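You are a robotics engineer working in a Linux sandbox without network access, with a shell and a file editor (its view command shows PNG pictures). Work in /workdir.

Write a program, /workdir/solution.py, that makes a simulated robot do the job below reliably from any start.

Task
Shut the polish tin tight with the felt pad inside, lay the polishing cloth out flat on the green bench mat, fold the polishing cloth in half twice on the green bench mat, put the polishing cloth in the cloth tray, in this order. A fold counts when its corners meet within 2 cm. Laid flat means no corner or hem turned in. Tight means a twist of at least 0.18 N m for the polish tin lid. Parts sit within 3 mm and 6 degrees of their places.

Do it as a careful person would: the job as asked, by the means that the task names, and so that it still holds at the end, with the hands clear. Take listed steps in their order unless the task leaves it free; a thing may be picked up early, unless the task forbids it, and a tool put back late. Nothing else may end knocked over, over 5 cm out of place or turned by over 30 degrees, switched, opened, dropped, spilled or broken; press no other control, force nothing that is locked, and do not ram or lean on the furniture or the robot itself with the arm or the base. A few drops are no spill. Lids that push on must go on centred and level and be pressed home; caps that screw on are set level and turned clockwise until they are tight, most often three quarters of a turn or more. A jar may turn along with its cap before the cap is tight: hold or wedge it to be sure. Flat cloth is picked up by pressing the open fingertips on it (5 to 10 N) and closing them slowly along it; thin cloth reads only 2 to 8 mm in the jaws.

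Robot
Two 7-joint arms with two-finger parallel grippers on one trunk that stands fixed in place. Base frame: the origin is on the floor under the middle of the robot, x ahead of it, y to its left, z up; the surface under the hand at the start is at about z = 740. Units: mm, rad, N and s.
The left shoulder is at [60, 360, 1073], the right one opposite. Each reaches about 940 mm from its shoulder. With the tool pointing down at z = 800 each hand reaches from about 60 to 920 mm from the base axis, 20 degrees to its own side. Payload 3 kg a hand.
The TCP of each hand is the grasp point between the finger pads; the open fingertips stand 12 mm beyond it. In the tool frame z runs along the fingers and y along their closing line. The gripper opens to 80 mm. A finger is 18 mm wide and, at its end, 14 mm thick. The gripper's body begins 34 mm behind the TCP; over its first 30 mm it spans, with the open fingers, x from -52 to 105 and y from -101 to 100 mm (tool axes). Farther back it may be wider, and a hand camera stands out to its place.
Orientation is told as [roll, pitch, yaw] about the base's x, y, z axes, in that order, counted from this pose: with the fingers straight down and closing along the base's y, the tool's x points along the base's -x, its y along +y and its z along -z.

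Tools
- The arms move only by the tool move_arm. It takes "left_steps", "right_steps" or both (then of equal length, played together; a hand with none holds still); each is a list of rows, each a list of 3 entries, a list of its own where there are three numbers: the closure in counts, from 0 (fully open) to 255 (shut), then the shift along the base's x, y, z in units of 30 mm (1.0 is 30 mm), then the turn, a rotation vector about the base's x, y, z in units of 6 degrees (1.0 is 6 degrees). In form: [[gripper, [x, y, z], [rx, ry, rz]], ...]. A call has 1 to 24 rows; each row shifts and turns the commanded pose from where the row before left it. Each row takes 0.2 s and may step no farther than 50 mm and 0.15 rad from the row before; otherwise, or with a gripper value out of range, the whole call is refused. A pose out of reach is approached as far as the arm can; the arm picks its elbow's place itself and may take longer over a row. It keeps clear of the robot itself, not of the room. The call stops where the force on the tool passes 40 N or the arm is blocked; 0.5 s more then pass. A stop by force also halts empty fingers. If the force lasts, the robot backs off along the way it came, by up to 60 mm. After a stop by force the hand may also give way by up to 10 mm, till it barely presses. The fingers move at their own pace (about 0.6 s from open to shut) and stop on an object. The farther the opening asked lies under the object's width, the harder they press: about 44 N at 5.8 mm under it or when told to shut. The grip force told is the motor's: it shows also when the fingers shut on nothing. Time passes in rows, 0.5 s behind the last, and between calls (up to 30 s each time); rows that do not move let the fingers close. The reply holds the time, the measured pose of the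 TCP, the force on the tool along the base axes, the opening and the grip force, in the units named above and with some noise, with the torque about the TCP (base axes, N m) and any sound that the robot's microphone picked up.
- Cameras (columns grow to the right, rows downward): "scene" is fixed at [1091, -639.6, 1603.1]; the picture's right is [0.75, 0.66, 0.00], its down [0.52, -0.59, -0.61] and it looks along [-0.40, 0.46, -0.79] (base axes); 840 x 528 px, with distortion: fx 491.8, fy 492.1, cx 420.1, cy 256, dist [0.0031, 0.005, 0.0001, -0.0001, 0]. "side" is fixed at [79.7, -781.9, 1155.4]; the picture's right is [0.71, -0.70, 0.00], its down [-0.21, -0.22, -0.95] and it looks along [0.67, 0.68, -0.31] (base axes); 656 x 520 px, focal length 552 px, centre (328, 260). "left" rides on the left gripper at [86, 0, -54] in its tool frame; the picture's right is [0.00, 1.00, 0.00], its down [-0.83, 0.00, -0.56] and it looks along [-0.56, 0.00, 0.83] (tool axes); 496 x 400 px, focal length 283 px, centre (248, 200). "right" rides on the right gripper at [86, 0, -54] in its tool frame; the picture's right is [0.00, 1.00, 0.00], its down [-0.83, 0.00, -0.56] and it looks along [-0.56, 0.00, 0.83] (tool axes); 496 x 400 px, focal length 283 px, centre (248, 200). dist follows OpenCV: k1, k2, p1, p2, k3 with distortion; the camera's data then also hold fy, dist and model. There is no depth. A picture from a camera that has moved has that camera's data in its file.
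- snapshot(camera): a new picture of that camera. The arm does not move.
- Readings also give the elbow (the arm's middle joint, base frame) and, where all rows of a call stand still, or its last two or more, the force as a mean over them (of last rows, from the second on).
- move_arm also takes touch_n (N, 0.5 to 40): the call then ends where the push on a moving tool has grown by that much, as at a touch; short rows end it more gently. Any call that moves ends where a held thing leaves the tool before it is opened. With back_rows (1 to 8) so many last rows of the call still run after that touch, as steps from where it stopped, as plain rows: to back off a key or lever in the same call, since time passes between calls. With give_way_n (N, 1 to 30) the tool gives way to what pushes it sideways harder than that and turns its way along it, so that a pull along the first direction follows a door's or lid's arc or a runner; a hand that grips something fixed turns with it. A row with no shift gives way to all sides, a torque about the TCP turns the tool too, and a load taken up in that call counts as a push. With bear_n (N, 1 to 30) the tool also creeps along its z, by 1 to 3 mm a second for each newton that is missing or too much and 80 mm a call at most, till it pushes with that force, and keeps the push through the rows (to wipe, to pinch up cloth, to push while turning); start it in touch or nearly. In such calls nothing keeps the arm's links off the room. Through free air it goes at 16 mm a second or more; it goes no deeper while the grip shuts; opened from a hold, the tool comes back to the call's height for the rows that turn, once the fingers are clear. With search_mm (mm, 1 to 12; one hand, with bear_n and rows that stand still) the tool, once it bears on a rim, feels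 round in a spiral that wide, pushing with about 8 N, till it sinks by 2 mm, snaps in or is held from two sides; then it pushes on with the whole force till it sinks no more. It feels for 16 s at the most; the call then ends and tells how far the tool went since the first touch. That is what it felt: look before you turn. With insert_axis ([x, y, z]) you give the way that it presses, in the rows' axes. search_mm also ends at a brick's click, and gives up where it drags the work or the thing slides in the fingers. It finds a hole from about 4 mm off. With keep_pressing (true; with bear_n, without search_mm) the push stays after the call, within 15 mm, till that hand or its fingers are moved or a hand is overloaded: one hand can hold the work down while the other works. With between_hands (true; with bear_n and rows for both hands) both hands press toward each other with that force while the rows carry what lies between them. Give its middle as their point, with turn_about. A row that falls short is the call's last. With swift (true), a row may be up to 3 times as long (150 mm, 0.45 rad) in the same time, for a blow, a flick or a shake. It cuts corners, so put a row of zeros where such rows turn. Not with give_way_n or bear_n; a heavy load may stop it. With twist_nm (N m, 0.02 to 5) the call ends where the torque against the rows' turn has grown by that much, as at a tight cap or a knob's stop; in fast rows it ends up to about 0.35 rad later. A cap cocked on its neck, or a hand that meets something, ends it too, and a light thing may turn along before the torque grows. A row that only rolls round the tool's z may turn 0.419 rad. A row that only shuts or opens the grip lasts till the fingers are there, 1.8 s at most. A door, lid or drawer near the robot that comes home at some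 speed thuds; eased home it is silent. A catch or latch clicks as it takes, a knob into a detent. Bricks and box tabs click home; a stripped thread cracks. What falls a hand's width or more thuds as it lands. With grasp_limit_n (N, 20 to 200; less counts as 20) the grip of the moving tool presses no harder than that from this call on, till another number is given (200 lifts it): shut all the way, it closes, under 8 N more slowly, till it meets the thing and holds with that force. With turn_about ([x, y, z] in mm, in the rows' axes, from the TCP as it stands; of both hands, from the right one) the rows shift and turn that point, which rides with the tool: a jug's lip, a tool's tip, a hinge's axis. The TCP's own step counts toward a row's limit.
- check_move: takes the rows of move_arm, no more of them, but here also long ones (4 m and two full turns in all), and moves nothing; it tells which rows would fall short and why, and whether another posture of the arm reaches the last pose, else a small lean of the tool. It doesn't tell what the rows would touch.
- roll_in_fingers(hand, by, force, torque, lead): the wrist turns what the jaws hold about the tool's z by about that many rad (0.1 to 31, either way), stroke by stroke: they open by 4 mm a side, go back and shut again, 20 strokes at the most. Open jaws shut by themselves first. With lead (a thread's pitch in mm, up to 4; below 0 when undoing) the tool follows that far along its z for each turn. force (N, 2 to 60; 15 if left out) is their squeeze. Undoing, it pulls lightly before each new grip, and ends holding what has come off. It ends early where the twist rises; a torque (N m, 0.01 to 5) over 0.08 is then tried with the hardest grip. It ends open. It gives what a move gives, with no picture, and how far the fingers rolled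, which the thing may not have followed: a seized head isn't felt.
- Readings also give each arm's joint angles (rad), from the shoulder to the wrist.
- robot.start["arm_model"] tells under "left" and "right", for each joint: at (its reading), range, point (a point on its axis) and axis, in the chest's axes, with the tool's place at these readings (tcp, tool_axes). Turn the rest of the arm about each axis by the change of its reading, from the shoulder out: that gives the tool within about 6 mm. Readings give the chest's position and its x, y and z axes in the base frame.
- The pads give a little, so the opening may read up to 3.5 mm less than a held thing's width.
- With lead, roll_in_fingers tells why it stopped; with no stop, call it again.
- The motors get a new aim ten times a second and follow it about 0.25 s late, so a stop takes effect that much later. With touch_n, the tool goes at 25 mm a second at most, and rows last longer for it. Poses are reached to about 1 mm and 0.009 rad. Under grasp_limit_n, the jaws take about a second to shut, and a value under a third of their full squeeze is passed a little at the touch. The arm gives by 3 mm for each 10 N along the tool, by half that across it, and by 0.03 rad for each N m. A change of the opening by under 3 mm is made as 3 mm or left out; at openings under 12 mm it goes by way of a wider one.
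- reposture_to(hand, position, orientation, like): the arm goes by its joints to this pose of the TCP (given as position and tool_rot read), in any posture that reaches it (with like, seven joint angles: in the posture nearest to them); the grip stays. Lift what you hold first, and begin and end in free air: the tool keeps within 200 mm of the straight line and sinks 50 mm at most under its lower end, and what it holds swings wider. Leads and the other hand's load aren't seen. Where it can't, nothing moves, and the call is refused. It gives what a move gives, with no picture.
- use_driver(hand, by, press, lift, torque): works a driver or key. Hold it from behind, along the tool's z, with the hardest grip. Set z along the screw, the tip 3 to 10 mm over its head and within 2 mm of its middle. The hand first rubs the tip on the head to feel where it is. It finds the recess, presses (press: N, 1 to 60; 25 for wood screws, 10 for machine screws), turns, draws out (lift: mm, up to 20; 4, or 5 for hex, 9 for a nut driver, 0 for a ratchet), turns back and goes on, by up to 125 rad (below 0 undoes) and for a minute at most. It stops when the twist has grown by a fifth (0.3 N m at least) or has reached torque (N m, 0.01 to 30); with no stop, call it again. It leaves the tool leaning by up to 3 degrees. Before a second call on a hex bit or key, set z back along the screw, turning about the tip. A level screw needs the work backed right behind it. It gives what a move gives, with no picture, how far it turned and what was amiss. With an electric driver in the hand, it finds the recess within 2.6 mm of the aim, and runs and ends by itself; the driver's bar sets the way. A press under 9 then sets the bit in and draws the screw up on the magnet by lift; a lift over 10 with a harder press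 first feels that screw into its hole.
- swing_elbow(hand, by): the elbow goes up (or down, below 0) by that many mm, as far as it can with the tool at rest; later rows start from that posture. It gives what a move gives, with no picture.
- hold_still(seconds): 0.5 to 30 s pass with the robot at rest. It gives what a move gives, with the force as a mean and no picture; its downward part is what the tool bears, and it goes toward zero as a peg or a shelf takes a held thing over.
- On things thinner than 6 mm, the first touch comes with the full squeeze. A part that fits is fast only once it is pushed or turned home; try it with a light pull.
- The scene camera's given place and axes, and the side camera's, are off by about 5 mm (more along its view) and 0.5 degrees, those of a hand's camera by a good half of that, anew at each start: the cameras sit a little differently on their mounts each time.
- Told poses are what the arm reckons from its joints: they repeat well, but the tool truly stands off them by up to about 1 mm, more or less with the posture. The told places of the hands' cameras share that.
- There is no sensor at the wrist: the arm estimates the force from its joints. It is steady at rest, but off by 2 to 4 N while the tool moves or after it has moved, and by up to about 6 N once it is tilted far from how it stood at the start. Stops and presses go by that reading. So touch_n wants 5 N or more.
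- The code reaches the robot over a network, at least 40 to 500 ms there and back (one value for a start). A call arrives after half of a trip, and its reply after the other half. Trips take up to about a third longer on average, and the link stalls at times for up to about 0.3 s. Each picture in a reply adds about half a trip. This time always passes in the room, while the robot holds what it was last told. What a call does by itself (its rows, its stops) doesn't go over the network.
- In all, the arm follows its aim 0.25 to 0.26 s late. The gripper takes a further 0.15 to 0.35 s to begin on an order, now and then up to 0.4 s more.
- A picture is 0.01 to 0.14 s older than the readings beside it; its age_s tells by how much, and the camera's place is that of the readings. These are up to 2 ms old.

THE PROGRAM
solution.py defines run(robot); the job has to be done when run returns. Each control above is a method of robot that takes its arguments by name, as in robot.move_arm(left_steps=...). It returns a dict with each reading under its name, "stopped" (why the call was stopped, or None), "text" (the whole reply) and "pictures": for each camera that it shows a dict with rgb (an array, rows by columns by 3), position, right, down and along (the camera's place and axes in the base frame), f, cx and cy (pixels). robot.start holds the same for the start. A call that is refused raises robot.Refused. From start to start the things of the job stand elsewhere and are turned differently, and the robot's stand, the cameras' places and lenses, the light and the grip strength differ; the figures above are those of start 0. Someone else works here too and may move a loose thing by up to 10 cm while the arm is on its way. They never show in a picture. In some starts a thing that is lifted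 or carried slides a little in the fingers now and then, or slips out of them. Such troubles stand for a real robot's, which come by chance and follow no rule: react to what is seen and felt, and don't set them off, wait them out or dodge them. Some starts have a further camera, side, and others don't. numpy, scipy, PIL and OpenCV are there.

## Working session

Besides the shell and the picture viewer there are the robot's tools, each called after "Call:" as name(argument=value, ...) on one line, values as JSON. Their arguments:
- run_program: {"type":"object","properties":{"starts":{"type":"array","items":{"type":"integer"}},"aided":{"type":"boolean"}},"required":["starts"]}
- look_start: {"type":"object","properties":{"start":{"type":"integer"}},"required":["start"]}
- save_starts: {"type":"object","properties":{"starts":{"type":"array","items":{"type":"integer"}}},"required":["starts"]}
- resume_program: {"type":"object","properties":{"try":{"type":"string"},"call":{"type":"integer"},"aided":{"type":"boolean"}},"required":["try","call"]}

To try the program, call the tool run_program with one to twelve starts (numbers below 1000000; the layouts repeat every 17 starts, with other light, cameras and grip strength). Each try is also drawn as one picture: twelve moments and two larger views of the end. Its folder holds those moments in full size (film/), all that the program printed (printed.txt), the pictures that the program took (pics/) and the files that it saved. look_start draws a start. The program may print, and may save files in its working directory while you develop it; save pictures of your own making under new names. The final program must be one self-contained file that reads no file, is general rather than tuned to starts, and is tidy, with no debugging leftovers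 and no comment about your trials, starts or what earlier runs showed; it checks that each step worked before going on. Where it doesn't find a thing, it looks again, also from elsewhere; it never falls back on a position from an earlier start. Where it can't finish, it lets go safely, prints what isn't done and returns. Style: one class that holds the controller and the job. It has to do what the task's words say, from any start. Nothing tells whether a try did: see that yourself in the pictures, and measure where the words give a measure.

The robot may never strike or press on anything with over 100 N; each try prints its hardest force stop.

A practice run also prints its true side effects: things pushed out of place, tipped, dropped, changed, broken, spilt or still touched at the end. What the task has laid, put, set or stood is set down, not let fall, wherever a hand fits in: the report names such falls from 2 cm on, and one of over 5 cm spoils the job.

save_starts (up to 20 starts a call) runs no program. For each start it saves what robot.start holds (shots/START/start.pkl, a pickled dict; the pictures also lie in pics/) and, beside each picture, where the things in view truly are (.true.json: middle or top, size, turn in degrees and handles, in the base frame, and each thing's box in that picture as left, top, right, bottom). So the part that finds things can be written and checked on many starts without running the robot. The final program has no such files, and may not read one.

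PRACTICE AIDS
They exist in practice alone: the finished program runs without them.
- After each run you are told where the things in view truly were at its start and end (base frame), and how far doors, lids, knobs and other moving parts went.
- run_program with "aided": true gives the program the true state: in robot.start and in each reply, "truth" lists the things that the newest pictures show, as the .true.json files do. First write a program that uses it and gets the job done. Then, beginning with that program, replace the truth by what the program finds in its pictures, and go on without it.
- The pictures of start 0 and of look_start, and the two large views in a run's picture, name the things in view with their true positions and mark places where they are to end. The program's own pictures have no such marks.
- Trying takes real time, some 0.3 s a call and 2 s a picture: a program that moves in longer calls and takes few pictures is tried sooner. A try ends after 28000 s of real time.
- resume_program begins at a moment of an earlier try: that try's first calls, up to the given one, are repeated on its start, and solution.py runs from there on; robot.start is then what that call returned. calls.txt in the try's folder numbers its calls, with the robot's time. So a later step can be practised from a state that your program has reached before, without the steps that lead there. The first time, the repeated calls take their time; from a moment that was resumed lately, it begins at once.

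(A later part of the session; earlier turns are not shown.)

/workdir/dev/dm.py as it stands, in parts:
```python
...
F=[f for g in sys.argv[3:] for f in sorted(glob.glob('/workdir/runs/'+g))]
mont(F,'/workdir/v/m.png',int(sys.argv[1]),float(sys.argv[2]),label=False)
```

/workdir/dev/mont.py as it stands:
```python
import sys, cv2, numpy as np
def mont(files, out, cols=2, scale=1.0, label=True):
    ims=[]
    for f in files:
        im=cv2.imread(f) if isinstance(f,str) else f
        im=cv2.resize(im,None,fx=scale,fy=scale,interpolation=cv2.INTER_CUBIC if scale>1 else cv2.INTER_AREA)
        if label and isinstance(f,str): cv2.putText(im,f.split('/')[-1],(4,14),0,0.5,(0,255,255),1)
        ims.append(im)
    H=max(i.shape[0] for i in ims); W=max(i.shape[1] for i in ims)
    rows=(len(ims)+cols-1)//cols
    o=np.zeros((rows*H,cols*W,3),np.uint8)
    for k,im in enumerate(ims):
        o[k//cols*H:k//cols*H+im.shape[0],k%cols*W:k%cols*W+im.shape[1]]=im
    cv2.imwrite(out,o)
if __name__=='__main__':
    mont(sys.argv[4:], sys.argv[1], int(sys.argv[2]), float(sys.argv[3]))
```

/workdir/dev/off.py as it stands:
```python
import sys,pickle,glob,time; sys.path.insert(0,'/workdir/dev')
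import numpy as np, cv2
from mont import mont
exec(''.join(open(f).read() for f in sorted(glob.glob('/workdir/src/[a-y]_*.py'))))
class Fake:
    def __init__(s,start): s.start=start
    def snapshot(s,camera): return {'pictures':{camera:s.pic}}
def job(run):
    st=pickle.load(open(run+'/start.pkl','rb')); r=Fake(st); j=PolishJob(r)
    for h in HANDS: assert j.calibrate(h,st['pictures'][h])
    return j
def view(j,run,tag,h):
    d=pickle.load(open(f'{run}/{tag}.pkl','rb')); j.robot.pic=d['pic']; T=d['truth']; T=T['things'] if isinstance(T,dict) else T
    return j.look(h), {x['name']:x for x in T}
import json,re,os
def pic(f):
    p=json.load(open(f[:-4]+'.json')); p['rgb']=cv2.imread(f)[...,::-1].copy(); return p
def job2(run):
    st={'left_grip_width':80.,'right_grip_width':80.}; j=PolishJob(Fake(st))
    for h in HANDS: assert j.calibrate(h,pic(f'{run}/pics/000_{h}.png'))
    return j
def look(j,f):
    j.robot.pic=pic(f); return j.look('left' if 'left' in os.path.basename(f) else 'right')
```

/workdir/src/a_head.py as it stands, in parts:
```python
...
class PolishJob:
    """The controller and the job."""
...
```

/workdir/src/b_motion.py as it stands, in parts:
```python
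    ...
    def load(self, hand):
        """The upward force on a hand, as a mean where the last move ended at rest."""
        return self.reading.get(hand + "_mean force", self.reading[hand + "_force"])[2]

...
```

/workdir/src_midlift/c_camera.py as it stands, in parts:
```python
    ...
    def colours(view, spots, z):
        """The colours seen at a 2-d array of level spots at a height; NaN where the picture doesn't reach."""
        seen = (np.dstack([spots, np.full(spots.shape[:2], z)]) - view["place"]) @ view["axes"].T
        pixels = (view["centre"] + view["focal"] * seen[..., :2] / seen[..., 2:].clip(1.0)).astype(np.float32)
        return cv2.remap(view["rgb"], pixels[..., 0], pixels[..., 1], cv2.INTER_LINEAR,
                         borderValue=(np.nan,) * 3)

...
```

```bash
cd /workdir/src; cat e_spread.py f_fold.py
```

```text
    # ------------------------------------------------------- laying the cloth flat

    def parked(self, hand):
        return at((640.0, 0.85 * SHOULDER[hand][1]), 940.0), tool_axes(), None

    def view_from_above(self, spot):
        """Look down on a spot of the bench with the right hand's camera, the left hand out of the way."""
        self.move({"left": [self.parked("left")],
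                   "right": [(at(spot - [75, 0], 1040.0), tool_axes(0, -10), OPEN)]})
        return self.look("right")

    def patch(self, views, colour, z):
        """The outline of what has that colour in all the views."""
        low, high = np.array([480.0, -620.0]), np.array([1060.0, 330.0])
        masks = [self.painted(self.plan_view(view, low, high, z), colour) for view in views]
        return self.outline(np.all(masks, axis=0), low)

    def find(self, name, colour, z, spot, off_centre):
        """The outline of a coloured thing, looked for from above a spot and then from either side of it."""
        for spot in spot + np.array([[0, 0], [0, 180], [0, -180]]):
            for _ in range(3):
                self.view = self.view_from_above(spot)
                outline = self.patch([self.view], colour, z)
                if outline is None:
                    break
                middle = (outline.min(0) + outline.max(0)) / 2
                if np.linalg.norm(middle - spot) < off_centre:
                    return outline
                spot = middle
        raise Unfinished(f"the {name} is not found")

    def find_cloth(self, spot):
        return self.find("cloth", "yellow", CLOTH_Z, spot, 140.0)

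    @staticmethod
    def stroke(hand, outline, spot, shift, depth):
        """A drag by a shift, begun as near to a spot as the depth inside the outline and the hand's reach allow."""
        low = outline.min(0) - 2
        mask = np.zeros((np.ptp(outline, axis=0) + 5).astype(int)[::-1], np.uint8)
        cv2.fillPoly(mask, [np.round(outline - low).astype(np.int32)], 1)
        depths = cv2.distanceTransform(mask, cv2.DIST_L2, cv2.DIST_MASK_PRECISE)
        starts = np.argwhere(depths >= min(depth, depths.max()))[:, ::-1] + low
        stretch = np.linalg.norm([starts - SHOULDER[hand][:2], starts + shift - SHOULDER[hand][:2]], axis=2).max(0)
        start = starts[(np.linalg.norm(starts - spot, axis=1) + 10.0 * (stretch - DRAG_REACH).clip(0)).argmin()]
        return start, start + shift

    def drag(self, strokes, force=7.0):
        """Press shut fingertips on the cloth and slide it; strokes maps a hand to (from, to)."""
        paths = {hand: [self.parked(hand)] * 3 for hand in HANDS}
        for hand, (start, end) in strokes.items():
            far = max(start, end, key=lambda spot: np.linalg.norm(spot - SHOULDER[hand][:2]))
            lean, axes = self.lean_to_reach(hand, at(far, 765.0), most=26)
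            sine, cosine = np.sin(np.radians(lean)), np.cos(np.radians(lean))
            edge = FINGERTIP * sine - FINGER_HALF_WIDTH * cosine * (lean > 3)
            spot = start - edge * unit(far - SHOULDER[hand][:2])
            height = CLOTH_Z + 8.0 + FINGERTIP * cosine + FINGER_HALF_WIDTH * sine
            slant = unit(end - start) * 30.0 * (np.linalg.norm(end - start) > 60.0)
            paths[hand] = [(at(spot + slant, 820.0), axes, 0.0), (at(spot + slant, height + 25.0), axes, 0.0),
                           (at(spot, height), axes, 0.0)]
        if not self.move(paths):
            self.rise(strokes, 40.0)
            return
        count = min(int(max(np.linalg.norm(end - start) for start, end in strokes.values()) / 8.0) + 1, 18)
        self.play({hand: [(0.0, STILL, STILL)] * 6 + [(0.0, at((end - start) / count, 0), STILL)] * count
                   for hand, (start, end) in strokes.items()}, bear_n=force, insert_axis=[0, 0, -1])
        self.rise(strokes, 40.0)

    @staticmethod
    def corner(outline, place):
        """The sharp tip of an outline that is nearest to a place and on that side of the cloth, or None."""
        winding, angles = np.sign(cv2.contourArea(outline, True)), []
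        for span in (16, 9):
            back, ahead = np.roll(outline, span, axis=0) - outline, np.roll(outline, -span, axis=0) - outline
            angles.append(np.degrees(np.arctan2(winding * (ahead[:, 0] * back[:, 1] - ahead[:, 1] * back[:, 0]),
                                                (ahead * back).sum(1))) % 360.0)
        angles = np.mean(angles, axis=0)
        spokes = outline - outline.mean(0)
        facing = spokes @ unit(place - outline.mean(0)) > 0.75 * np.linalg.norm(spokes, axis=1)
        tips = np.flatnonzero(facing & (angles < 128.0) & (angles <= minimum_filter1d(angles, 19, mode="wrap")))
        if not len(tips):
            return None
        best = tips[np.linalg.norm(outline[tips] - place, axis=1).argmin()]
        return (outline[best] - unit(back[best] + ahead[best])).astype(float)

    def corners_near(self, outline, places):
        """The outline's tips at the places where corners are expected; a place itself where it shows none."""
        tips = [self.corner(outline, place) for place in places]
        return np.array([place if tip is None or np.linalg.norm(tip - place) > 15.0 else tip
                         for place, tip in zip(places, tips)])

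    @staticmethod
    def hem_dent(outline, first, second, outward):
        """The point where the hem between two corner places stays farthest short of them, and by how much."""
        share = (outline - first) @ (second - first) / np.sum((second - first) ** 2)
        short = (first - outline) @ outward
        hem = np.flatnonzero((np.abs(share - 0.5) < 0.38) & (short < CLOTH_SIDE / 3))
        if not len(hem):
            return (first + second) / 2, 0.0
        hem = hem[short[hem] > short[hem].max() - 1.5]
        deepest = hem[np.abs(share[hem] - np.median(share[hem])).argmin()]
        return outline[deepest].astype(float), short[deepest]

    def spreading_strokes(self, outline, places, slack):
        """The drags that bring the cloth nearer to lying flat with its corners at the places; none if it does."""
        cover = cv2.contourArea(outline) / CLOTH_SIDE ** 2
        if cover < 0.45:
            strokes = {}
            for hand, side, edge in (("left", 1, self.mat[1]), ("right", -1, self.mat[0])):
                tip = outline[(side * outline[:, 1]).argmax()]
                strokes[hand] = self.stroke(hand, outline, tip, np.array([0.0, edge[1] - side * 11.0 - tip[1]]), 10.0)
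            return strokes
        faults, tucked = [], []
        for place, diagonal in zip(places, DIAGONALS):
            outermost = outline[(outline @ diagonal).argmax()]
            corner = self.corner(outline, place)
            if cover > 0.78 and (corner is None or np.linalg.norm(outermost - corner) > 70.0):
                tucked.append((place, unit(diagonal), (place - outermost) @ unit(diagonal)))
                continue
            corner = outermost if corner is None else corner
            faults.append((np.linalg.norm(place - corner), corner, place - corner))
        if tucked and all(size < 25.0 for size, _, _ in faults):
            place, outward, flap = tucked[0]
            start = place - outward * (2.0 * flap + 35.0)
            return {"left" if outward[1] > 0 else "right": (start, start - outward * (2.0 * flap + 25.0))}
        if max(size for size, _, _ in faults) < 25.0:
            for index in (0, 1, 3):
                outward = (DIAGONALS[index] + DIAGONALS[(index + 1) % 4]) / 2
                spot, short = self.hem_dent(outline, places[index], places[(index + 1) % 4], outward)
                faults.append((short, spot, outward * short))
        strokes = {}
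        for size, spot, miss in sorted(faults, key=lambda fault: -fault[0]):
            hand = "left" if spot[1] + miss[1] > places[:, 1].mean() else "right"
            clear = hand not in strokes and all(np.linalg.norm(spot - start) > 300.0 for start, _ in strokes.values())
            if clear and size > (4.5 if strokes else slack):
                strokes[hand] = self.stroke(hand, outline, spot, miss + 3.0 * unit(miss), 6.0 if size > 60.0 else 14.0)
        return strokes

    def lay_flat(self):
        """Drag the cloth's corners and hems out till it lies flat and square on the mat; give its corners."""
        middle = self.mat.mean(0)
        half = CLOTH_SIDE / 2
        centre = np.array([self.mat[0, 0] + half + 18.0,
                           np.clip(0.0, self.mat[0, 1] + half + 35.0, self.mat[1, 1] - half - 35.0)])
        places = centre + DIAGONALS * half - np.outer(DIAGONALS[:, 0], [0.0, SHEAR])
        for attempt in range(30):
            outline = self.find_cloth(middle)
            if 0.45 < cv2.contourArea(outline) / CLOTH_SIDE ** 2 < 0.75:
                self.move({"right": [(at(middle - [0, 150], 980.0), tool_axes(60), OPEN)]}, settle=1)
                shared = self.patch([self.view, self.look("right")], "yellow", CLOTH_Z)
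                outline = outline if shared is None else shared
            strokes = self.spreading_strokes(outline, places, np.interp(attempt, [13, 25], [7.0, 14.0]))
            if not strokes:
                return self.corners_near(outline, places)
            self.drag(strokes)
        raise Unfinished("the cloth does not lie flat")
    # --------------------------------------------------------------- folding

    def pair(self, middle, z, angle, half, lean=0.0, trail=0.0):
        """Poses of both hands at the ends of a line, fingers closing across it and cameras outside.

        The left wrist leans outward and the right one aside, which keeps the arms apart on a short line.
        """
        left, right = at(middle + half * heading(angle), z), at(middle - half * heading(angle), z)
        axes = tool_axes(angle - 180.0, lean) if lean else self.lean_to_reach("left", left, angle - 180.0)[1]
        return {"left": (left, axes, None),
                "right": (right, tool_axes(angle, trail, angle - 90.0), None)}

    def carry(self, pairs, **options):
        return self.move({hand: [poses[hand] for poses in pairs] for hand in HANDS}, **options)

    @staticmethod
    def edge_on(outline, spot, way):
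        """Where a line through a spot crosses the outline, nearest to that spot."""
        aside = np.abs((outline - spot) @ [-way[1], way[0]])
        along = (outline - spot) @ way
        near = along[(aside < 30.0) & (np.abs(along) < 40.0)]
        return spot + way * np.median(near) if len(near) else spot

    def press_down(self, forces, unloaded):
        """Lower the hands step by step till each bears its force, counted from the reading in free air."""
        for _ in range(6):
            lack = {hand: force + unloaded[hand] - self.load(hand) for hand, force in forces.items()}
            print("  lack", np.array(list(lack.values())), np.array([self.position(hand)[2] for hand in forces]))
            if all(abs(force) < 1.5 for force in lack.values()):
                return
            self.play({hand: [(self.opening[hand], [0, 0, -np.clip(0.6 * force, -3.0, 6.0)], STILL)]
                       + [(self.opening[hand], STILL, STILL)] * 4 for hand, force in lack.items()})

    def pinch(self, grips, opening):
        """Press the open fingertips on the cloth and close them along it; grips maps a hand to (spot, axes, force)."""
        for _ in range(4):
            self.move({hand: [(at(spot, 790.0), axes, opening)] for hand, (spot, axes, _) in grips.items()}, settle=3)
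            unloaded = {hand: self.load(hand) for hand in grips}
            self.move({hand: [(at(spot, 761.0), axes, opening)] for hand, (spot, axes, _) in grips.items()},
                      step=10.0, settle=3)
            self.press_down({hand: force for hand, (_, _, force) in grips.items()}, unloaded)
            self.play({hand: [(0.0, STILL, STILL)] for hand in grips}, grasp_limit_n=200)
            self.play({hand: [(0.0, [0, 0, 0.25 * force], STILL)] * 2 + [(0.0, STILL, STILL)] * 4
                       for hand, (_, _, force) in grips.items()})
            print("  pinched", [self.width(hand) for hand in grips])
            grips = {hand: grip for hand, grip in grips.items() if not 1.2 < self.width(hand) < 12.0}
            if not grips:
                return True
            opening += 6.0
        return False

    def put_back(self, grips):
        """Lower the hands to where they took the cloth."""
        self.move({hand: [(at(spot, max(self.position(hand)[2] - 40.0, 766.0)), axes, None), (at(spot, 766.0), axes, None)]
                   for hand, (spot, axes, _) in grips.items()}, step=15.0)

    def let_go(self, hands, opening=22.0):
        self.move({hand: [(None, None, opening)] for hand in hands}, settle=1)
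        self.rise(hands, 60.0)

    def smooth_off(self, way):
        """Let go at a crease, and slide the fingers behind it toward it, which takes up the upper layers' excess."""
        upright = tool_axes(bearing(way) - 90.0)
        self.move({"left": [(None, None, None)], "right": [(self.position("right") - at(3.7 * way, 0.0), upright, None)]},
                  settle=3)
        unloaded = {hand: self.load(hand) for hand in HANDS}
        self.play({hand: [(opening, at(4.2 * way, 0.0), STILL) for opening in (13.0, 22.0, 30.0)]
                   + [(30.0, STILL, STILL)] * 3 for hand in HANDS})
        self.move({hand: [(at(self.position(hand)[:2] - 3.0 * way, 764.0), None, None)] for hand in HANDS}, settle=3)
        self.press_down(dict.fromkeys(HANDS, 5.0), unloaded)
        self.move({hand: [(self.position(hand) + at(WIPE[hand] * way, 0.0), None, None)] for hand in HANDS}, step=3.5, settle=2)
        self.rise(HANDS, 60.0)

    def lift_cloth(self, grips, opening, poses):
        """Pinch the cloth with both hands and lift it through the poses; a hand that loses it pinches again."""
        empty = grips
        for _ in range(4):
            if not self.pinch(empty, opening):
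                break
            if self.carry(poses, step=20.0):
                return True
            self.put_back(grips)
            empty = {hand: grip for hand, grip in grips.items() if self.width(hand) < 1.2}
            print("  lost", list(empty))
            if not empty:
                break
        return False

    def lay_over(self, crease, angle, way, half, slide, *leans):
        """Draw the hanging cloth over the mat, so that its layers trail out taut, and let go at the crease."""
        poses = [self.pair(crease - way * back + heading(angle) * slide * min((back - 18.0) / 87.0, 1.0), z, angle, half,
                           *leans) for back, z in LAY_PATH]
        return self.carry(poses[:1], step=25.0, settle=3) and self.carry(poses[1:], step=18.0)

    def fold_across(self, corners):
        """Lift the flat cloth by the middle of its side hems and lay it down doubled."""
        hems = {"left": corners[[0, 3]], "right": corners[[1, 2]]}
        middle, line = corners.mean(0), hems["left"].mean(0) - hems["right"].mean(0)
        hover = self.pair(middle, 905.0, bearing(line), CLOTH_SIDE / 2 - 10.0)
        self.move({hand: [(*hover[hand][:2], OPEN)] for hand in HANDS}, settle=2)
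        spots = {}
        for hand, inward in (("left", -unit(line)), ("right", unit(line))):
            outline = self.patch([self.look(hand)], "yellow", CLOTH_Z)
            if outline is None:
                return False
            middle = self.corners_near(outline, hems[hand]).mean(0)
            spots[hand] = self.edge_on(outline, middle, inward) + 16.0 * inward + [OFF[hand], 0.0]
        middle, line = (spots["left"] + spots["right"]) / 2, spots["left"] - spots["right"]
        angle, half = bearing(line), np.linalg.norm(line) / 2
        grips = {"left": (spots["left"], tool_axes(angle - 180.0), 8.0), "right": (spots["right"], tool_axes(angle), 8.0)}
        way = heading(-SKEW)
        crease = np.array([self.mat[0, 0] + 162.0, self.mat[:, 1].mean()]) + way * CLOTH_SIDE / 4
        done = (self.lift_cloth(grips, W1, [self.pair(middle, z, angle, half + TENSION) for z in (850.0, 945.0)])
                and self.lay_over(crease, 90.0 - SKEW, way, half + TENSION, SLIDE1))
        if not done:
            self.put_back(grips)
        self.let_go(HANDS)
        return done
```

```bash
cd /workdir/src; cat g_fold2.py h_tray.py i_job.py; cat ../dev/var.sh ../dev/e74.py
```

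```text
    def peer_at(self, targets, lean=12.0):
        """Close, slanting pictures of the cloth; targets maps a hand to (spot, heading to look along)."""
        paths = {hand: [self.parked(hand)] for hand in HANDS}
        for hand, (spot, way) in targets.items():
            axes = tool_axes(bearing(way), lean)
            camera = at(spot, CLOTH_Z) - 150.0 * axes @ CAMERA_AXES[2]
            paths[hand] = [(camera - axes @ CAMERA_PLACE, axes, OPEN)]
        self.move(paths, settle=2)
        return {hand: self.look(hand) for hand in targets}

    def layer_edges(self, view, spot, inward, length, widest=25.0):
        """How far inward of a spot the cloth begins, and how much farther an upper layer's dark edge lies (or 0)."""
        depths, sides = np.arange(-25.0, widest + 25.0, 0.25), np.arange(-length / 2, length / 2 + 0.1, 1.0)
        spots = spot + depths[None, :, None] * inward + sides[:, None, None] * np.array([-inward[1], inward[0]])
        rgb = np.nan_to_num(self.colours(view, spots, CLOTH_Z))
        begins = (np.cumsum(self.painted(rgb, "yellow"), axis=1) > 4).argmax(1) - 4
        shade = np.log(cv2.GaussianBlur(rgb[..., 0], (0, 0), sigmaX=1.2, sigmaY=1.0) + 5.0)
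        valley = np.minimum(np.roll(shade, 6, axis=1), np.roll(shade, -6, axis=1)) - shade
        gaps, slopes = np.meshgrid(np.arange(2.0, widest, 0.25), np.arange(-0.16, 0.161, 0.01))
        hem = np.polyval(np.polyfit(sides, depths[begins], 1), sides)
        lines = hem + gaps[..., None] + slopes[..., None] * sides
        darkness = map_coordinates(valley, np.broadcast_arrays(np.arange(len(sides)), (lines - depths[0]) * 4), order=1)
        darkness = darkness.clip(-0.1, 0.1).mean(2)
        self.dark = darkness.max()
        return hem.mean(), gaps.flat[darkness.argmax()] * (darkness.max() > 0.02)

    def folded_corners(self, way):
        """The outline of the folded cloth and its corners: near left, near right, far right, far left."""
        outline = self.find_cloth(self.mat.mean(0))
        diagonals = DIAGONALS @ [way, [-way[1], way[0]]]
        return outline, outline[(outline @ diagonals.T).argmax(0)].astype(float)

    @staticmethod
    def is_rectangle(outline, length, width):
        sides = sorted(cv2.minAreaRect(outline)[1])
        print("  rect", np.array(sides), round(cv2.contourArea(outline) / (length * width), 2))
        return (-20.0 < sides[1] - length < 45.0 and -20.0 < sides[0] - width < 45.0
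                and 0.88 < cv2.contourArea(outline) / (length * width) < 1.25)

    def match_corners(self):
        """Slide the upper layer of the once folded cloth till the corners meet; give its outline and tips, or None."""
        for attempt in range(7):
            outline, tips = self.folded_corners(heading(-SKEW))
            if not self.is_rectangle(outline, CLOTH_SIDE, CLOTH_SIDE / 2):
                break
            side = unit(tips[3] - tips[2])
            way = np.array([side[1], -side[0]])
            ends = {"left": (tips[0], tips[3], -side), "right": (tips[1], tips[2], side)}
            views = self.peer_at({hand: (tip, way + inward) for hand, (tip, _, inward) in ends.items()})
            aside, short = np.zeros(2), {}
            for hand, (tip, end, inward) in ends.items():
                aside += inward * self.layer_edges(views[hand], tip + 28.0 * way, inward, 26.0)[1]
                excess = max(2.0 * (end - tip) @ way - CLOTH_SIDE, 0.0)
                widest = max(25.0, excess + 15.0)
                short[hand] = self.layer_edges(views[hand], tip + 28.0 * inward, way, 26.0, widest)[1] or -excess
            print("  match", "aside", aside @ side, "short", short)
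            fits = {hand: -12.0 < gap < 1.0 + attempt for hand, gap in short.items()}
            if np.linalg.norm(aside) < 3.5 + attempt / 2 and all(fits.values()):
                return outline, tips
            strokes = {}
            for hand, (tip, end, inward) in ends.items():
                shift = -0.85 * aside - way * (short[hand] + 4.0) * (not fits[hand])
                shift = shift + 3.0 * unit(shift)
                start = (end - 70.0 * way if shift @ way > 0 else tip + (max(short[hand], 0.0) + 22.0) * way)
                start = start + inward * (22.0 + max(aside @ inward, 0.0))
                if shift.any():
                    strokes[hand] = (start, start + shift)
            self.drag(strokes)
        return None

    def fold_along(self, outline, tips):
        """Lift the doubled cloth by the middle of its hems and of its crease and lay it down in four layers."""
        hem, back = tips[:2].mean(0), tips[2:].mean(0)
        way = unit(back - hem)
        side = np.array([-way[1], way[0]])
        stations = [np.mean([self.edge_on(outline, spot + sign * CLOTH_SIDE / 2 * side, side) for sign in (-1, 1)], 0)
                    for spot in (hem + 40.0 * way, back - 40.0 * way)]
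        print("  MID edge-tips", (stations[0] - hem) @ side, (stations[1] - back) @ side)
        hem = hem + side * ((stations[0] - hem) @ side + LEAD[0])
        back = back + side * ((stations[1] - back) @ side + LEAD[1])
        back = self.edge_on(outline, back, way) - INSET * way
        way = unit(back - hem)
        for _ in range(3):
            view = self.peer_at({"left": (hem, way)})["left"]
            edges = np.array([self.layer_edges(view, hem + aside * side, way, 30.0) for aside in (-26.0, 26.0)])
            lower, upper = edges[:, 0].max(), edges.sum(1).min()
            print("  edges", edges.ravel())
            if upper - lower > 10.5:
                break
            start = hem + way * (upper + 16.0)
            self.drag({"left": (start, start + way * (15.0 - upper + lower))})
        hem = hem + way * (max(lower + 3.5, upper - 8.5) + 3.8)
        middle, half, angle = (hem + back) / 2, np.linalg.norm(back - hem) / 2, bearing(way) + 180.0
        hover = self.pair(middle, 830.0, angle, half, 24.0)
        self.move({hand: [hover[hand]] for hand in HANDS})
        grips = {"left": (hem, hover["left"][1], LFORCE), "right": (back, tool_axes(angle), FORCE)}
        poses = [self.pair(middle, z, angle, half + TENSION, 24.0, trail) for z, trail in ((810.0, 0.0), (945.0, 15.0))]
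        done = (self.lift_cloth(grips, WR, poses)
                and self.lay_over(self.mat[0] + [130.0, 60.0], SPINE_HEADING - 90.0, heading(SPINE_HEADING), half + TENSION, SLIDE, 24.0, 18.0))
        if done:
            self.smooth_off(heading(SPINE_HEADING))
        else:
            self.put_back(grips)
            self.let_go(HANDS)
        return done


    # ------------------------------------------------------- putting the cloth away

    def rake(self, spot, outward):
        """Gather all layers at a folded edge: the inner finger stays put while the outer one sweeps the edge in."""
        axes = tool_axes(bearing(outward) + 90.0, 5.0, bearing(-outward))
        place = spot - (RW / 2 - 6.0) * outward - FINGERTIP * axes[:2, 2]
        self.move({"left": [self.parked("left")], "right": [(at(place, 830.0), axes, RW)]})
        self.move({"right": [(at(place, MAT_Z + 22.0), axes, RW)]}, step=25.0)
        sweep = [(opening, at(-2.0 * outward, 0.0), STILL) for opening in (*np.arange(RW - 4.0, 11.0, -4.0), 0.0)]
        self.play({"right": [(RW, STILL, STILL)] * 7 + sweep + [(0.0, STILL, STILL)]},
                  bear_n=8.0, insert_axis=[0, 0, -1], grasp_limit_n=200)
        self.play({"right": [(0.0, [0, 0, 2.0], STILL)] * 2 + [(0.0, STILL, STILL)] * 3})
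        print("  raked", self.width("right"), self.position("right"))
        return 1.2 < self.width("right") < 16.0

    def spine_of(self, outline):
        """The middle of the twice folded cloth's closed edge, and the way out of the cloth there."""
        outward, along = heading(SPINE_HEADING), heading(SPINE_HEADING + 90.0)
        centre = sum(way * np.percentile(outline @ way, [10, 90]).mean() for way in (outward, along))
        ends = [self.edge_on(outline, centre + CLOTH_SIDE / 4 * outward + aside * along, outward) for aside in (-40, 40)]
        return np.mean(ends, axis=0), heading(bearing(ends[1] - ends[0]) - 90.0)

    def draw_into_tray(self, outline, tray):
        """Draw the folded cloth by its closed edge over the tray's rim and let it go inside."""
        spine, outward = self.spine_of(outline)
        print("  tray", tray.ravel(), "spine", spine, bearing(outward))
        if self.rake(spine + RX * heading(bearing(outward) + 90.0), outward):
            start, way = self.position("right"), heading(WAY)
            goal = tray.mean(0) + GOAL + [RX, RW - 6.0 - CLOTH_SIDE / 4]
            path = [(start + at(5.0 * outward, 30.0), tool_axes(bearing(outward) + 90.0), None),
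                    (at(start[:2] + 40.0 * outward, Z1), None, None)] * bool(start[1] > tray[1, 1])
            path += [(at(goal - back * way, z), tool_axes(), None)
                     for back, z in ((150.0, Z2), (90.0, Z3), (35.0, 795.0), (0.0, 768.0))
                     if back == 0.0 or (goal - back * way)[1] < start[1]]
            if self.move({"right": path}, step=15.0):
                self.play({"right": [(opening, [0.0, -3.75, 0.0], STILL) for opening in (7.5, 15.0, 22.5, 30.0)]
                           + [(30.0, STILL, STILL)] * 2})
        self.let_go(["right"], 30.0)

    def put_away(self):
        """Bring the folded cloth into the tray; False if it came out of its folds on the mat."""
        spot = self.mat[0] + [CLOTH_SIDE / 2, CLOTH_SIDE / 2]
        beside = np.array([self.mat[:, 0].mean(), self.mat[0, 1] - 150.0])
        for _ in range(5):
            rim = self.find("cloth tray", "blue", TRAY_RIM_Z, beside, 50.0)
            tray = np.array([rim.min(0), rim.max(0)], float)
            outline = self.find("cloth", "yellow", CLOTH_Z + 3.0, spot, 80.0)
            folded = self.is_rectangle(outline, CLOTH_SIDE / 2, CLOTH_SIDE / 2)
            if np.all((outline > tray[0]) & (outline < tray[1])):
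                if folded:
                    return True
                raise Unfinished("the cloth has come out of its folds in the tray")
            if not folded and outline[:, 1].min() > tray[1, 1]:
                return False
            self.draw_into_tray(outline, tray)
            spot = self.position("right")[:2] + [-RX, CLOTH_SIDE / 4]
        raise Unfinished("the cloth does not lie inside the tray")

    # --------------------------------------------------------------- the job

    def prepare(self):
        """Calibrate the hand cameras and find the mat."""
        for hand in HANDS:
            picture = self.robot.start["pictures"][hand]
            for _ in range(3):
                if self.calibrate(hand, picture):
                    break
                self.rise([hand], -40.0, settle=2)
                picture = self.robot.snapshot(camera=hand)["pictures"][hand]
        outline = self.find("bench mat", "green", MAT_Z, np.array([750.0, 0.0]), 25.0)
        self.mat = np.array([outline.min(0), outline.max(0)], float)

    def fold_and_put_away(self):
        """Do the cloth's steps; whenever a fold goes wrong, lay the cloth flat and begin again."""
        for _ in range(4):
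            self.steps_done = 1
            corners = self.lay_flat()
            self.steps_done = 2
            doubled = self.fold_across(corners) and self.match_corners()
            if doubled and self.fold_along(*doubled):
                self.steps_done = 3
                if self.put_away():
                    self.steps_done = 4
                    return
        self.steps_done = 2
        raise Unfinished("the folds do not come out even")

    def withdraw(self):
        """Set down whatever is still held, and park both hands."""
        for hand in HANDS:
            if self.opening[hand] == 0.0 and self.width(hand) > 1.2:
                self.move({hand: [(at(self.position(hand), 758.0), None, None)]}, step=5.0, touch_n=8.0)
                self.move({hand: [(None, None, min(self.width(hand) + 20.0, OPEN))]}, settle=3)
            if self.position(hand)[2] < HOVER_Z:
                self.rise([hand], 70.0)
        self.move({hand: [self.parked(hand)] for hand in HANDS})

    def run(self):
        try:
            self.prepare()
            self.shut_tin()
            self.fold_and_put_away()
        except (Unfinished, self.robot.Refused) as problem:
            print(f"Stopped: {problem}. Not done: {'; '.join(STEPS[self.steps_done:])}.")
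        self.withdraw()
#!/bin/bash
# var.sh exp start 'A=1;B=2'
cd /workdir/dev; ./m2.sh $1 $2; echo "$3" >> /workdir/solution.py; echo "print('VAR $3')" >> /workdir/solution.py
class D(Dev):
    def pinch(s,grips,*a):
        P=np.array(s.robot.truth['polishing cloth']['own_corners']); ok=PolishJob.pinch(s,grips,*a)
        s.look('left'); Q=np.array(s.robot.truth['polishing cloth']['own_corners']); print('PULL',np.linalg.norm((P-Q)[:,:2],axis=1)); return ok
    def close(s,name,h,ways):
        P=np.array(s.robot.truth['polishing cloth']['own_corners']); V=[s.peer_at({h:(P[:,:2].mean(0),heading(w))},0.)[h] for w in ways]
        for v in V: v['rgb']=v['rgb'].astype(np.float16)
        keep(f'{name}{s.robot.n}',dict(V=V,P=P,top=s.va))
    def fold_along(s,*a):
        ok=super().fold_along(*a); fin2(s); s.close('mat','left',(-8,-53,-98)); return ok
    def draw_into_tray(s,o,t):
        super().draw_into_tray(o,t); fin(s,t.mean(0)); s.close('tray','right',(0,-45,-90))
def run(robot):
    D(Spy(robot)).run()
```

```bash
cd /workdir/dev; cat m2.sh; cat lib*.py 2>/dev/null | head -150; ls | tr '\n' ' '; cat e80.py e85.py; cat full.sh
```

```text
#!/bin/bash
# m2.sh exp.py [start whose calibration a resumed run uses]
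cd /workdir/dev
cat /workdir/src/[a-y]_*.py h.py > /workdir/solution.py
python - "$2" >> /workdir/solution.py <<'P'
import sys,glob
from off import *
s=sys.argv[1] or '0'
for r in sorted(glob.glob(f'/workdir/runs/*_start{s}')):
    if os.path.exists(r+'/pics/000_left.png') and os.path.exists(r+'/pics/000_right.png'):
        j=job2(r); print('CAL =',{h:(j.mount[h].tolist(),j.white[h].tolist()) for h in HANDS}); break
P
cat $1 >> /workdir/solution.py
all.sh base.py cal.py col.py disc.py dm.py ds.pkl ds.py ds2.py ds3.py e1.py e10.py e11.py e12.py e13.py e14.py e15.py e16.py e17.py e18.py e19.py e2.py e20.py e21.py e22.py e23.py e24.py e25.py e26.py e27.py e28.py e29.py e3.py e30.py e31.py e32.py e33.py e34.py e35.py e36.py e37.py e38.py e39.py e4.py e40.py e41.py e42.py e43.py e44.py e45.py e46.py e47.py e48.py e49.py e5.py e50.py e51.py e52.py e53.py e54.py e55.py e56.py e57.py e58.py e59.py e6.py e60.py e61.py e62.py e63.py e64.py e65.py e66.py e67.py e68.py e69.py e7.py e70.py e71.py e72.py e73.py e74.py e75.py e76.py e77.py e78.py e79.py e8.py e80.py e81.py e82.py e84.py e85.py e86.py e9.py f2.sh full.sh h.py last.sh lastn.sh m2.sh mix.py mk.sh mont.py off.py r2.sh show.py t1.py t2.py tin.sh tops.sh var.sh vis.py def T(j): return np.array(j.robot.truth['polishing cloth']['own_corners'])
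def packet(j,spot=np.array([700,-120.])):
    o=j.find("cloth","yellow",CLOTH_Z+3,spot,80.); sp,out=j.spine_of(o); al=heading(bearing(out)+90)
    return o,sp,out,al
DEEP=8.;ALONG=55.;PULL=20.;F=7.;ORDER='sc'
def smooth(j,which,spot=np.array([700,-120.])):
    o,sp,out,al=packet(j,spot); c=sp-85*out
    if which=='s': p=j.edge_on(o,sp-ALONG*al,out)-DEEP*out; d=out
    else: p=j.edge_on(o,c+85*al-ALONG*out,al)-DEEP*al; d=al
    j.drag({'right':(p,p+PULL*d)},F)
def run(robot):
    j = begin(robot, Dev); j.mat=np.array([[552,-267],[979,168.]]); fin2(j,'a')
    for w in ORDER: smooth(j,w); fin2(j,w)
def T(j): return np.array(j.robot.truth['polishing cloth']['own_corners'])
class D(Dev):
    def rake(s,*a):
        P=T(s); ok=super().rake(*a); s.look('right'); print('PULL',((T(s)-P)[:,:2]@a[1])); gaps2(T(s)); return ok
    def draw_into_tray(s,o,t):
        super().draw_into_tray(o,t); fin(s,t.mean(0))
def run(robot):
    j = begin(robot, D); j.mat=np.array([[552,-267],[979,168.]]); fin2(j); print(j.put_away())
#!/bin/bash
n=${1:-$(ls /workdir/runs | tail -1 | cut -c1-3)}
for r in /workdir/runs/${n}_*; do L=$r/log.txt; echo "$(basename $r | cut -c10-) n$(grep -c 'spread TRUE' $L) m$(grep -c ' match ' $L)$(grep T-B $L | tail -1 | cut -c9- | tr -s ' ') e$(grep ' edges' $L | tail -1 | tr -d '[]' | awk '{printf "%.0f,%.0f",$3,$5}') st$(sed -n '/MID/,$p' $L | grep -c 'stop=') w$(grep "pinched" $L | tail -1| sed 's/[^0-9. ]//g' | tr -s ' ') $(grep PULL $L | tail -1 | cut -c5- | tr -s ' ') $(grep FOLD2 $L | cut -c12- | sed 's/,z[-0-9]*//g' | tr '\n' '|') $(grep 'raked' $L | awk '{printf "r%s ",$2}') $(grep -c 'left the tool' $L)slip $(grep Stopped $L)"; grep -A24 Traceback $r/printed.txt | tail -3; done
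```

```bash
cd /workdir; ls runs/137_*/ | head -40; grep -v "^  " runs/137_*82*/log.txt | tail -22 | cut -c1-220
```

```text
runs/137_start82/:
calls.txt
d092_spread.png
d099_spread.png
d106_spread.png
d113_spread.png
d118_spread.png
d123_spread.png
d128_spread.png
d133_spread.png
d151_folded.png
d159_folded.png
d186_fold2.png
d207_tray.png
film
film.png
log.txt
mat192.pkl
pics
printed.txt
solution.py
tray213.pkl

runs/137_start83/:
calls.txt
d082_spread.png
d089_spread.png
d096_spread.png
d103_spread.png
d108_spread.png
d113_spread.png
d118_spread.png
d123_spread.png
d141_folded.png
d149_folded.png
d175_fold2.png
d196_tray.png
film
film.png
log.txt
VAR X=1
PULL [23.3 23.  17.1 18.2]
PULL [15.8 17.1 19.  17.2]
```

```bash
cd /workdir/dev; cat h.py off.py; tail -32 ../runs/137_start82/log.txt | cut -c1-200; ./full.sh 137
```

```text
import pickle, time
np.set_printoptions(precision=1, suppress=True, linewidth=200)
class Spy:
    def __init__(s, robot):
        s._r = robot; s.start = robot.start; s.Refused = robot.Refused; s.n = 0; s.truth = {}; s.take(robot.start); s.t = 0; s.loud = False
    def take(s, rep):
        T = rep.get('truth')
        if T:
            T = T['things'] if isinstance(T, dict) else T
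            for x in T: s.truth[x['name']] = x
    def __getattr__(s, name):
        f = getattr(s._r, name)
        def call(**kw):
            rep = f(**kw); s.n += 1; s.take(rep); s.t = rep.get('time', s.t)
            extra = [l for l in rep['text'].split('\n') if not l.startswith(('left_','right_','time','chest','left joints','right joints','stopped in'))]
            if name == 'move_arm' and (rep['stopped'] or 'out of reach' in rep['text'] or s.loud):
                print(f"  [{s.n}] stop={str(rep['stopped'])[:60]}", *[(h[0], rep[h+'_position'], rep[h+'_force'], rep[h+'_grip_width']) for h in HANDS if h+'_steps' in kw], ' | '.join(extra)[:200].replace('out of reach, approached as far as the arm can','OOR'))
            return rep
        return call
def cloth(j, tag=''):
    c = j.robot.truth.get('polishing cloth')
    if not c: return
    P = np.array(c['own_corners'])
    print(f"  [{j.robot.n} t={j.robot.t}] {tag} TRUE", ' '.join(f"({p[0]:.0f},{p[1]:.0f},{p[2]-744:.0f})" for p in P), 'open', c['lies_open'], 'top', c['top_z'])
    return P
def keep(name, obj): pickle.dump(obj, open(name + '.pkl', 'wb'))
def begin(robot, cls=None):
    j = (cls or PolishJob)(Spy(robot))
    if robot.start.get('time', 0) < 0.5 and 'pictures' in robot.start and all(h in robot.start['pictures'] for h in HANDS):
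        for h in HANDS: j.calibrate(h, robot.start['pictures'][h])
    else:
        for h in HANDS:
            if j.reading[h + '_finger_force'] > 5: j.opening[h] = 0.0
        for h, (m, w) in CAL.items(): j.mount[h], j.white[h] = np.array(m), np.array(w)
    return j
_log = open('log.txt', 'w'); say = print
def print(*a, **k): say(*a, file=_log, flush=True)
def top(j, v, z=CLOTH_Z, low=(540,-290), high=(990,190)):
    im = np.nan_to_num(j.plan_view(v, np.array(low,float), np.array(high,float), z)).clip(0,255).astype(np.uint8)[...,::-1].copy()
    return im, np.array(low)
def px(p, low): return tuple(np.round(np.array(p[:2])-low).astype(int).tolist())
def dump(j, im, name):
    im = im.transpose(1,0,2)[::-1,::-1].copy(); cv2.putText(im, f'{name} c{j.robot.n}', (4,14), 0, 0.5, (0,255,255), 1)
    cv2.imwrite(f'd{j.robot.n:03d}_{name}.png', im)
class Dev(PolishJob):
    def look(s, h):
        s.v = super().look(h); return s.v
    def view_from_above(s, spot):
        s.va = super().view_from_above(spot); return s.va
    def spreading_strokes(s, o, places, slack):
        st = super().spreading_strokes(o, places, slack); P = cloth(s, 'spread'); c = np.array([q if (q := s.corner(o, p)) is not None else [0,0] for p in places])
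        print('     cover %.3f' % (cv2.contourArea(o)/CLOTH_SIDE**2), 'seen-true', (c-P[:,:2]).ravel() if P is not None else c.ravel(), {h[0]: np.r_[a,b-a] for h,(a,b) in st.items()})
        im, low = top(s, s.va)
        for p in c: cv2.circle(im, px(p,low), 3, (255,0,0), 1)
        for p in places: cv2.circle(im, px(p,low), 2, (255,255,255), -1)
        for a,b in st.values(): cv2.arrowedLine(im, px(a,low), px(b,low), (0,0,255), 2)
        dump(s, im, 'spread'); return st
    def pinch(s, grips, *a):
        ok = super().pinch(grips, *a); print('  pinch', ok, [(h, s.width(h)) for h in grips]); return ok
    def lay_over(s, crease, angle, *a):
        P = np.array(s.robot.snapshot(camera='left') and s.robot.truth['polishing cloth']['own_corners']) if s.robot.truth else np.zeros((4,3))
        L = s.position('left'); d = unit((s.position('right') - L)[:2]); n = np.array([-d[1], d[0]])
        print(f'  [{s.robot.n}] HANG', ' '.join(f"{k}({(p[:2]-L[:2])@d:.0f},{(p[:2]-L[:2])@n:.0f},z{p[2]-744:.0f})" for k,p in zip('ABCD',P)))
        return super().lay_over(crease, angle, *a)
    def folded_corners(s, way):
        o, t = super().folded_corners(way); P = cloth(s, 'folded'); print('     tips', t.ravel())
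        if P is not None and np.linalg.norm(P[0]-P[1]) > 150: gaps(P, way)
        im, low = top(s, s.va); dump(s, im, 'folded'); return o, t
def gaps(P, d):
    n = np.array([-d[1], d[0]]); f = lambda a, b: np.array([(P[a,:2]-P[b,:2])@d, (P[a,:2]-P[b,:2])@n])
    print('     T-B', f(0,3), f(1,2))
def survey(j, name, d=None):
    v = j.view_from_above(np.array([765,-50.])); P = cloth(j, name); im, low = top(j, v)
    if P is not None:
        for p, c in zip(P, ((255,0,0),(0,0,255),(255,0,255),(255,255,0))): cv2.circle(im, px(p,low), 2, c, 1)
        if d is not None: gaps(P, d)
    dump(j, im, name); return v
def shot(j, cam, name):
    p = j.robot.snapshot(camera=cam)['pictures'][cam]; im = p['rgb'][...,::-1]
    if cam == 'side': im = im[200:470,130:490]
    if cam == 'scene': im = im[110:420,300:660]
    cv2.imwrite(f'd{j.robot.n:03d}_{name}.png', cv2.resize(im, None, fx=480/im.shape[1], fy=480/im.shape[1], interpolation=cv2.INTER_AREA))
def gaps2(P):
    d = heading(-8); n = heading(82); c = P[:,:2].mean(0)
    print('     FOLD2', ' '.join(f"{k}({(p[:2]-c)@d:.0f},{(p[:2]-c)@n:.0f},z{p[2]-744:.0f})" for k,p in zip('ABCD',P)), 'max %.1f' % max(np.linalg.norm(a-b) for a in P for b in P))

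def fin(j, c):
    v=j.view_from_above(c); P=cloth(j); im,low=top(j,v,low=(630,-550),high=(900,-280))
    for p, k in zip(P, ((255,0,0),(0,0,255),(255,0,255),(255,255,0))): cv2.circle(im, px(p,low), 2, k, 1)
    dump(j,im,'tray'); gaps2(P)
def fin2(j, name='fold2'):
    v=j.view_from_above(np.array([700,-120.])); P=cloth(j); im,low=top(j,v,low=(565,-255),high=(835,15))
    for p, k in zip(P, ((255,0,0),(0,0,255),(255,0,255),(255,255,0))): cv2.circle(im, px(p,low), 2, k, 1)
    dump(j,im,name); gaps2(P)
import sys,pickle,glob,time; sys.path.insert(0,'/workdir/dev')
import numpy as np, cv2
from mont import mont
exec(''.join(open(f).read() for f in sorted(glob.glob('/workdir/src/[a-y]_*.py'))))
class Fake:
    def __init__(s,start): s.start=start
    def snapshot(s,camera): return {'pictures':{camera:s.pic}}
def job(run):
    st=pickle.load(open(run+'/start.pkl','rb')); r=Fake(st); j=PolishJob(r)
    for h in HANDS: assert j.calibrate(h,st['pictures'][h])
    return j
def view(j,run,tag,h):
    d=pickle.load(open(f'{run}/{tag}.pkl','rb')); j.robot.pic=d['pic']; T=d['truth']; T=T['things'] if isinstance(T,dict) else T
    return j.look(h), {x['name']:x for x in T}
import json,re,os
def pic(f):
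    p=json.load(open(f[:-4]+'.json')); p['rgb']=cv2.imread(f)[...,::-1].copy(); return p
def job2(run):
    st={'left_grip_width':80.,'right_grip_width':80.}; j=PolishJob(Fake(st))
    for h in HANDS: assert j.calibrate(h,pic(f'{run}/pics/000_{h}.png'))
    return j
def look(j,f):
    j.robot.pic=pic(f); return j.look('left' if 'left' in os.path.basename(f) else 'right')
PULL [23.3 23.  17.1 18.2]
  [145] HANG A(-28,-8,z38) B(311,-3,z34) C(319,6,z36) D(-21,5,z39)
  [151 t=259.1] folded TRUE (700,150,3) (587,-173,2) (592,-182,1) (702,141,1) open 0.52 top 761.0
     tips [ 701.  149.  588. -173.  749. -242.  860.   90.]
     T-B [-4.7  7.9] [-7.5  7. ]
  rect [182.1 357.8] 1.02
  match aside 8.5 short {'left': np.float64(-0.0063106806431392215), 'right': np.float64(-10.141592126409932)}
  [159 t=272.5] folded TRUE (698,144,3) (586,-179,2) (592,-182,1) (702,141,1) open 0.52 top 765.0
     tips [ 700.  144.  587. -179.  751. -240.  857.   88.]
     T-B [-4.7  1.6] [-6.6  1. ]
  rect [181.6 351.5] 1.01
  match aside 0.0 short {'left': -0.0, 'right': np.float64(-10.622951449759682)}
  MID edge-tips -1.1436884729038552 -3.213742657065784
  edges [-7.2 12.2 -9.7 14.5]
  lack [ 9.1 14.4] [761.2 761.2]
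  lack [0.4 8.4] [760.4 758.7]
  lack [0.7 1.3] [760.4 758.5]
  pinched [4.4, 7.5]
PULL [15.8 17.1 19.  17.2]
  [174] HANG A(7,15,z34) B(13,3,z34) C(18,5,z33) D(12,7,z31)
  lack [7.7 4.6] [764.6 764. ]
  lack [4.2 3.3] [761.4 761.9]
  lack [0.6 2.8] [761.1 759.7]
  lack [0.7 1.1] [761.1 759.2]
  [186 t=322.1]  TRUE (607,-43,6) (620,-48,1) (624,-47,2) (616,-44,4) open 0.27 top 772.0
     FOLD2 A(-10,1,z6) B(4,-2,z1) C(7,-0,z2) D(-1,1,z4) max 17.9
  rect [176.1 184.1] 1.02
  tray [ 647. -535.  883. -299.] spine [ 680.1 -220. ] -91.6753384798428
  raked 11.2 [ 736.9 -188.9  759.8]
  [207 t=357.1]  TRUE (670,-349,3) (695,-329,1) (700,-329,3) (692,-328,4) open 0.27 top 774.0
     FOLD2 A(-17,-18,z3) B(5,6,z1) C(10,6,z3) D(2,6,z4) max 36.1
  rect [176.  194.2] 1.03
82 n8 m2 [-4.7 1.6] [-6.6 1. ] e12,14 st0 w 4.4 7.5  [15.8 17.1 19. 17.2] A(-10,1) B(4,-2) C(7,-0) D(-1,1) max 17.9|A(-17,-18) B(5,6) C(10,6) D(2,6) max 36.1| r11.2  0slip 
83 n8 m2 [-3.8 1.9] [-6.6 1. ] e14,17 st1 w 4.4 7.4  [17.5 15.7 16. 18.4] A(-6,2) B(-1,-5) C(7,0) D(0,2) max 13.0|A(-8,-6) B(-3,1) C(8,2) D(3,3) max 18.5| r11.8  0slip 
84 n9 m2 [-3.8 1.9] [-5. 2.6] e12,16 st0 w 4.6 7.0  [15.6 15.8 18.1 17. ] A(-11,2) B(-0,-2) C(10,-3) D(0,3) max 21.6|A(-12,-8) B(-1,1) C(9,2) D(5,5) max 23.3| r4.0  0slip 
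85 n12 m2 [-3.8 1.9] [-7.6 0.7] e12,16 st0 w 6.3 10.2  [17.8 15.2 17. 18.4] A(-13,2) B(-2,-7) C(14,0) D(1,5) max 27.5|A(-9,1) B(-8,-6) C(11,2) D(7,4) max 20.6| r6.6  0slip 
86 n10 m2 [-7. -1.2] [-1.9 -0.6] e12,16 st1 w 4.9 2.2  [17. 18. 17.7 18.4] A(-8,1) B(-0,-2) C(9,2) D(-1,-0) max 17.3|A(-10,-7) B(-2,0) C(9,3) D(3,3) max 22.3| r3.6  0slip 
87 n13 m2 [-6.3 0. ] [-5.1 -0.6] e13,16 st0 w 4.3 7.2  [14.9 16.6 17.3 18.4] A(-2,2) B(-5,-8) C(4,4) D(3,2) max 14.9|A(3,-0) B(-8,-9) C(0,5) D(5,4) max 18.7| r10.6  0slip 
88 n11 m2 [-4.7 1.6] [-6. 2.3] e14,16 st0 w 4.6 7.6  [17. 14.6 18. 17.7] A(-10,1) B(1,-1) C(9,-2) D(-1,2) max 19.0|A(-4,-9) B(-4,2) C(7,2) D(1,6) max 16.7| r4.2  0slip 
89 n14 m2 [-3.8 -1.2] [-4.1 -0.3] e13,16 st0 w 3.8 9.8  [16.4 19.9 18.1 19.1] A(-7,2) B(-2,-5) C(9,-1) D(-1,4) max 16.3|A(-8,4) B(-2,-5) C(8,-2) D(1,3) max 17.5| r14.2  0slip 
90 n15 m2 [-4.4 3.8] [-4.1 2.9] e13,16 st0 w 4.2 8.2  [16.1 16.8 19.1 18.4] A(-9,3) B(-1,-4) C(11,0) D(-1,2) max 19.9|A(-7,-1) B(-6,-2) C(9,0) D(3,2) max 16.3| r4.6  0slip 
91 n16 m2 [-6.3 0. ] [-3.5 1. ] e13,16 st0 w 4.4 7.0  [15.6 17.5 19. 18.4] A(-9,2) B(-6,-5) C(8,0) D(6,3) max 16.8|A(-12,-14) B(-5,3) C(9,4) D(7,6) max 28.5| r10.7  0slip 
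92 n14 m2 [-7. -1.2] [-4.8 -1.5] e11,14 st0 w 4.1 7.0  [16.6 16.6 15.1 20.6] A(-8,3) B(1,-4) C(5,-2) D(3,3) max 14.5|A(-9,-5) B(-2,0) C(6,0) D(5,4) max 16.7| r6.3  0slip 
93 n11 m2 [-7.9 1.6] [-6.7 -2.2] e12,15 st0 w 3.1 1.8  [15. 19.3 17.3 17. ] A(-3,4) B(-5,-8) C(8,-2) D(1,6) max 15.6|A(-3,-3) B(-8,-2) C(8,0) D(4,6) max 16.0| r3.1  0slip 
```

```bash
cd /workdir/dev; cat > t3.py <<'E'
from off import *
j=PolishJob(Fake({'left_grip_width':80.,'right_grip_width':80.}))
kind=sys.argv[1]; k=int(sys.argv[2]); ims=[]
for f in sorted(glob.glob(f'/workdir/runs/137_*/{kind}*.pkl')):
    d=pickle.load(open(f,'rb')); P=d['P']; v=dict(d['V'][k]); v['rgb']=v['rgb'].astype(np.float32)
    c=P[:,:2].mean(0); g=np.arange(-30,60,0.25)
    spots=c+g[None,:,None]*np.array([1,0.])+g[:,None,None]*np.array([0,-1.])
    im=np.nan_to_num(j.colours(v,spots,748.)); im=(im/np.percentile(im,99)*255).clip(0,255).astype(np.uint8)[...,::-1].copy()
    for p,col in zip(P,((255,0,0),(0,0,255),(255,0,255),(255,255,0))):
        q=p-v['place']; p2=v['place']+q*(748-v['place'][2])/q[2]
        cv2.circle(im,(int((p2[0]-c[0]+30)*4),int((c[1]-p2[1]+30)*4)),3,col,1)
    cv2.putText(im,f.split('/')[3][4:],(4,14),0,0.5,(255,255,255),1); ims.append(im)
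cv2.imwrite('/workdir/v/m.png',np.vstack([np.hstack(ims[i:i+4]) for i in range(0,12,4)]))
E
python t3.py tray 1
```

```text
(no output)
```

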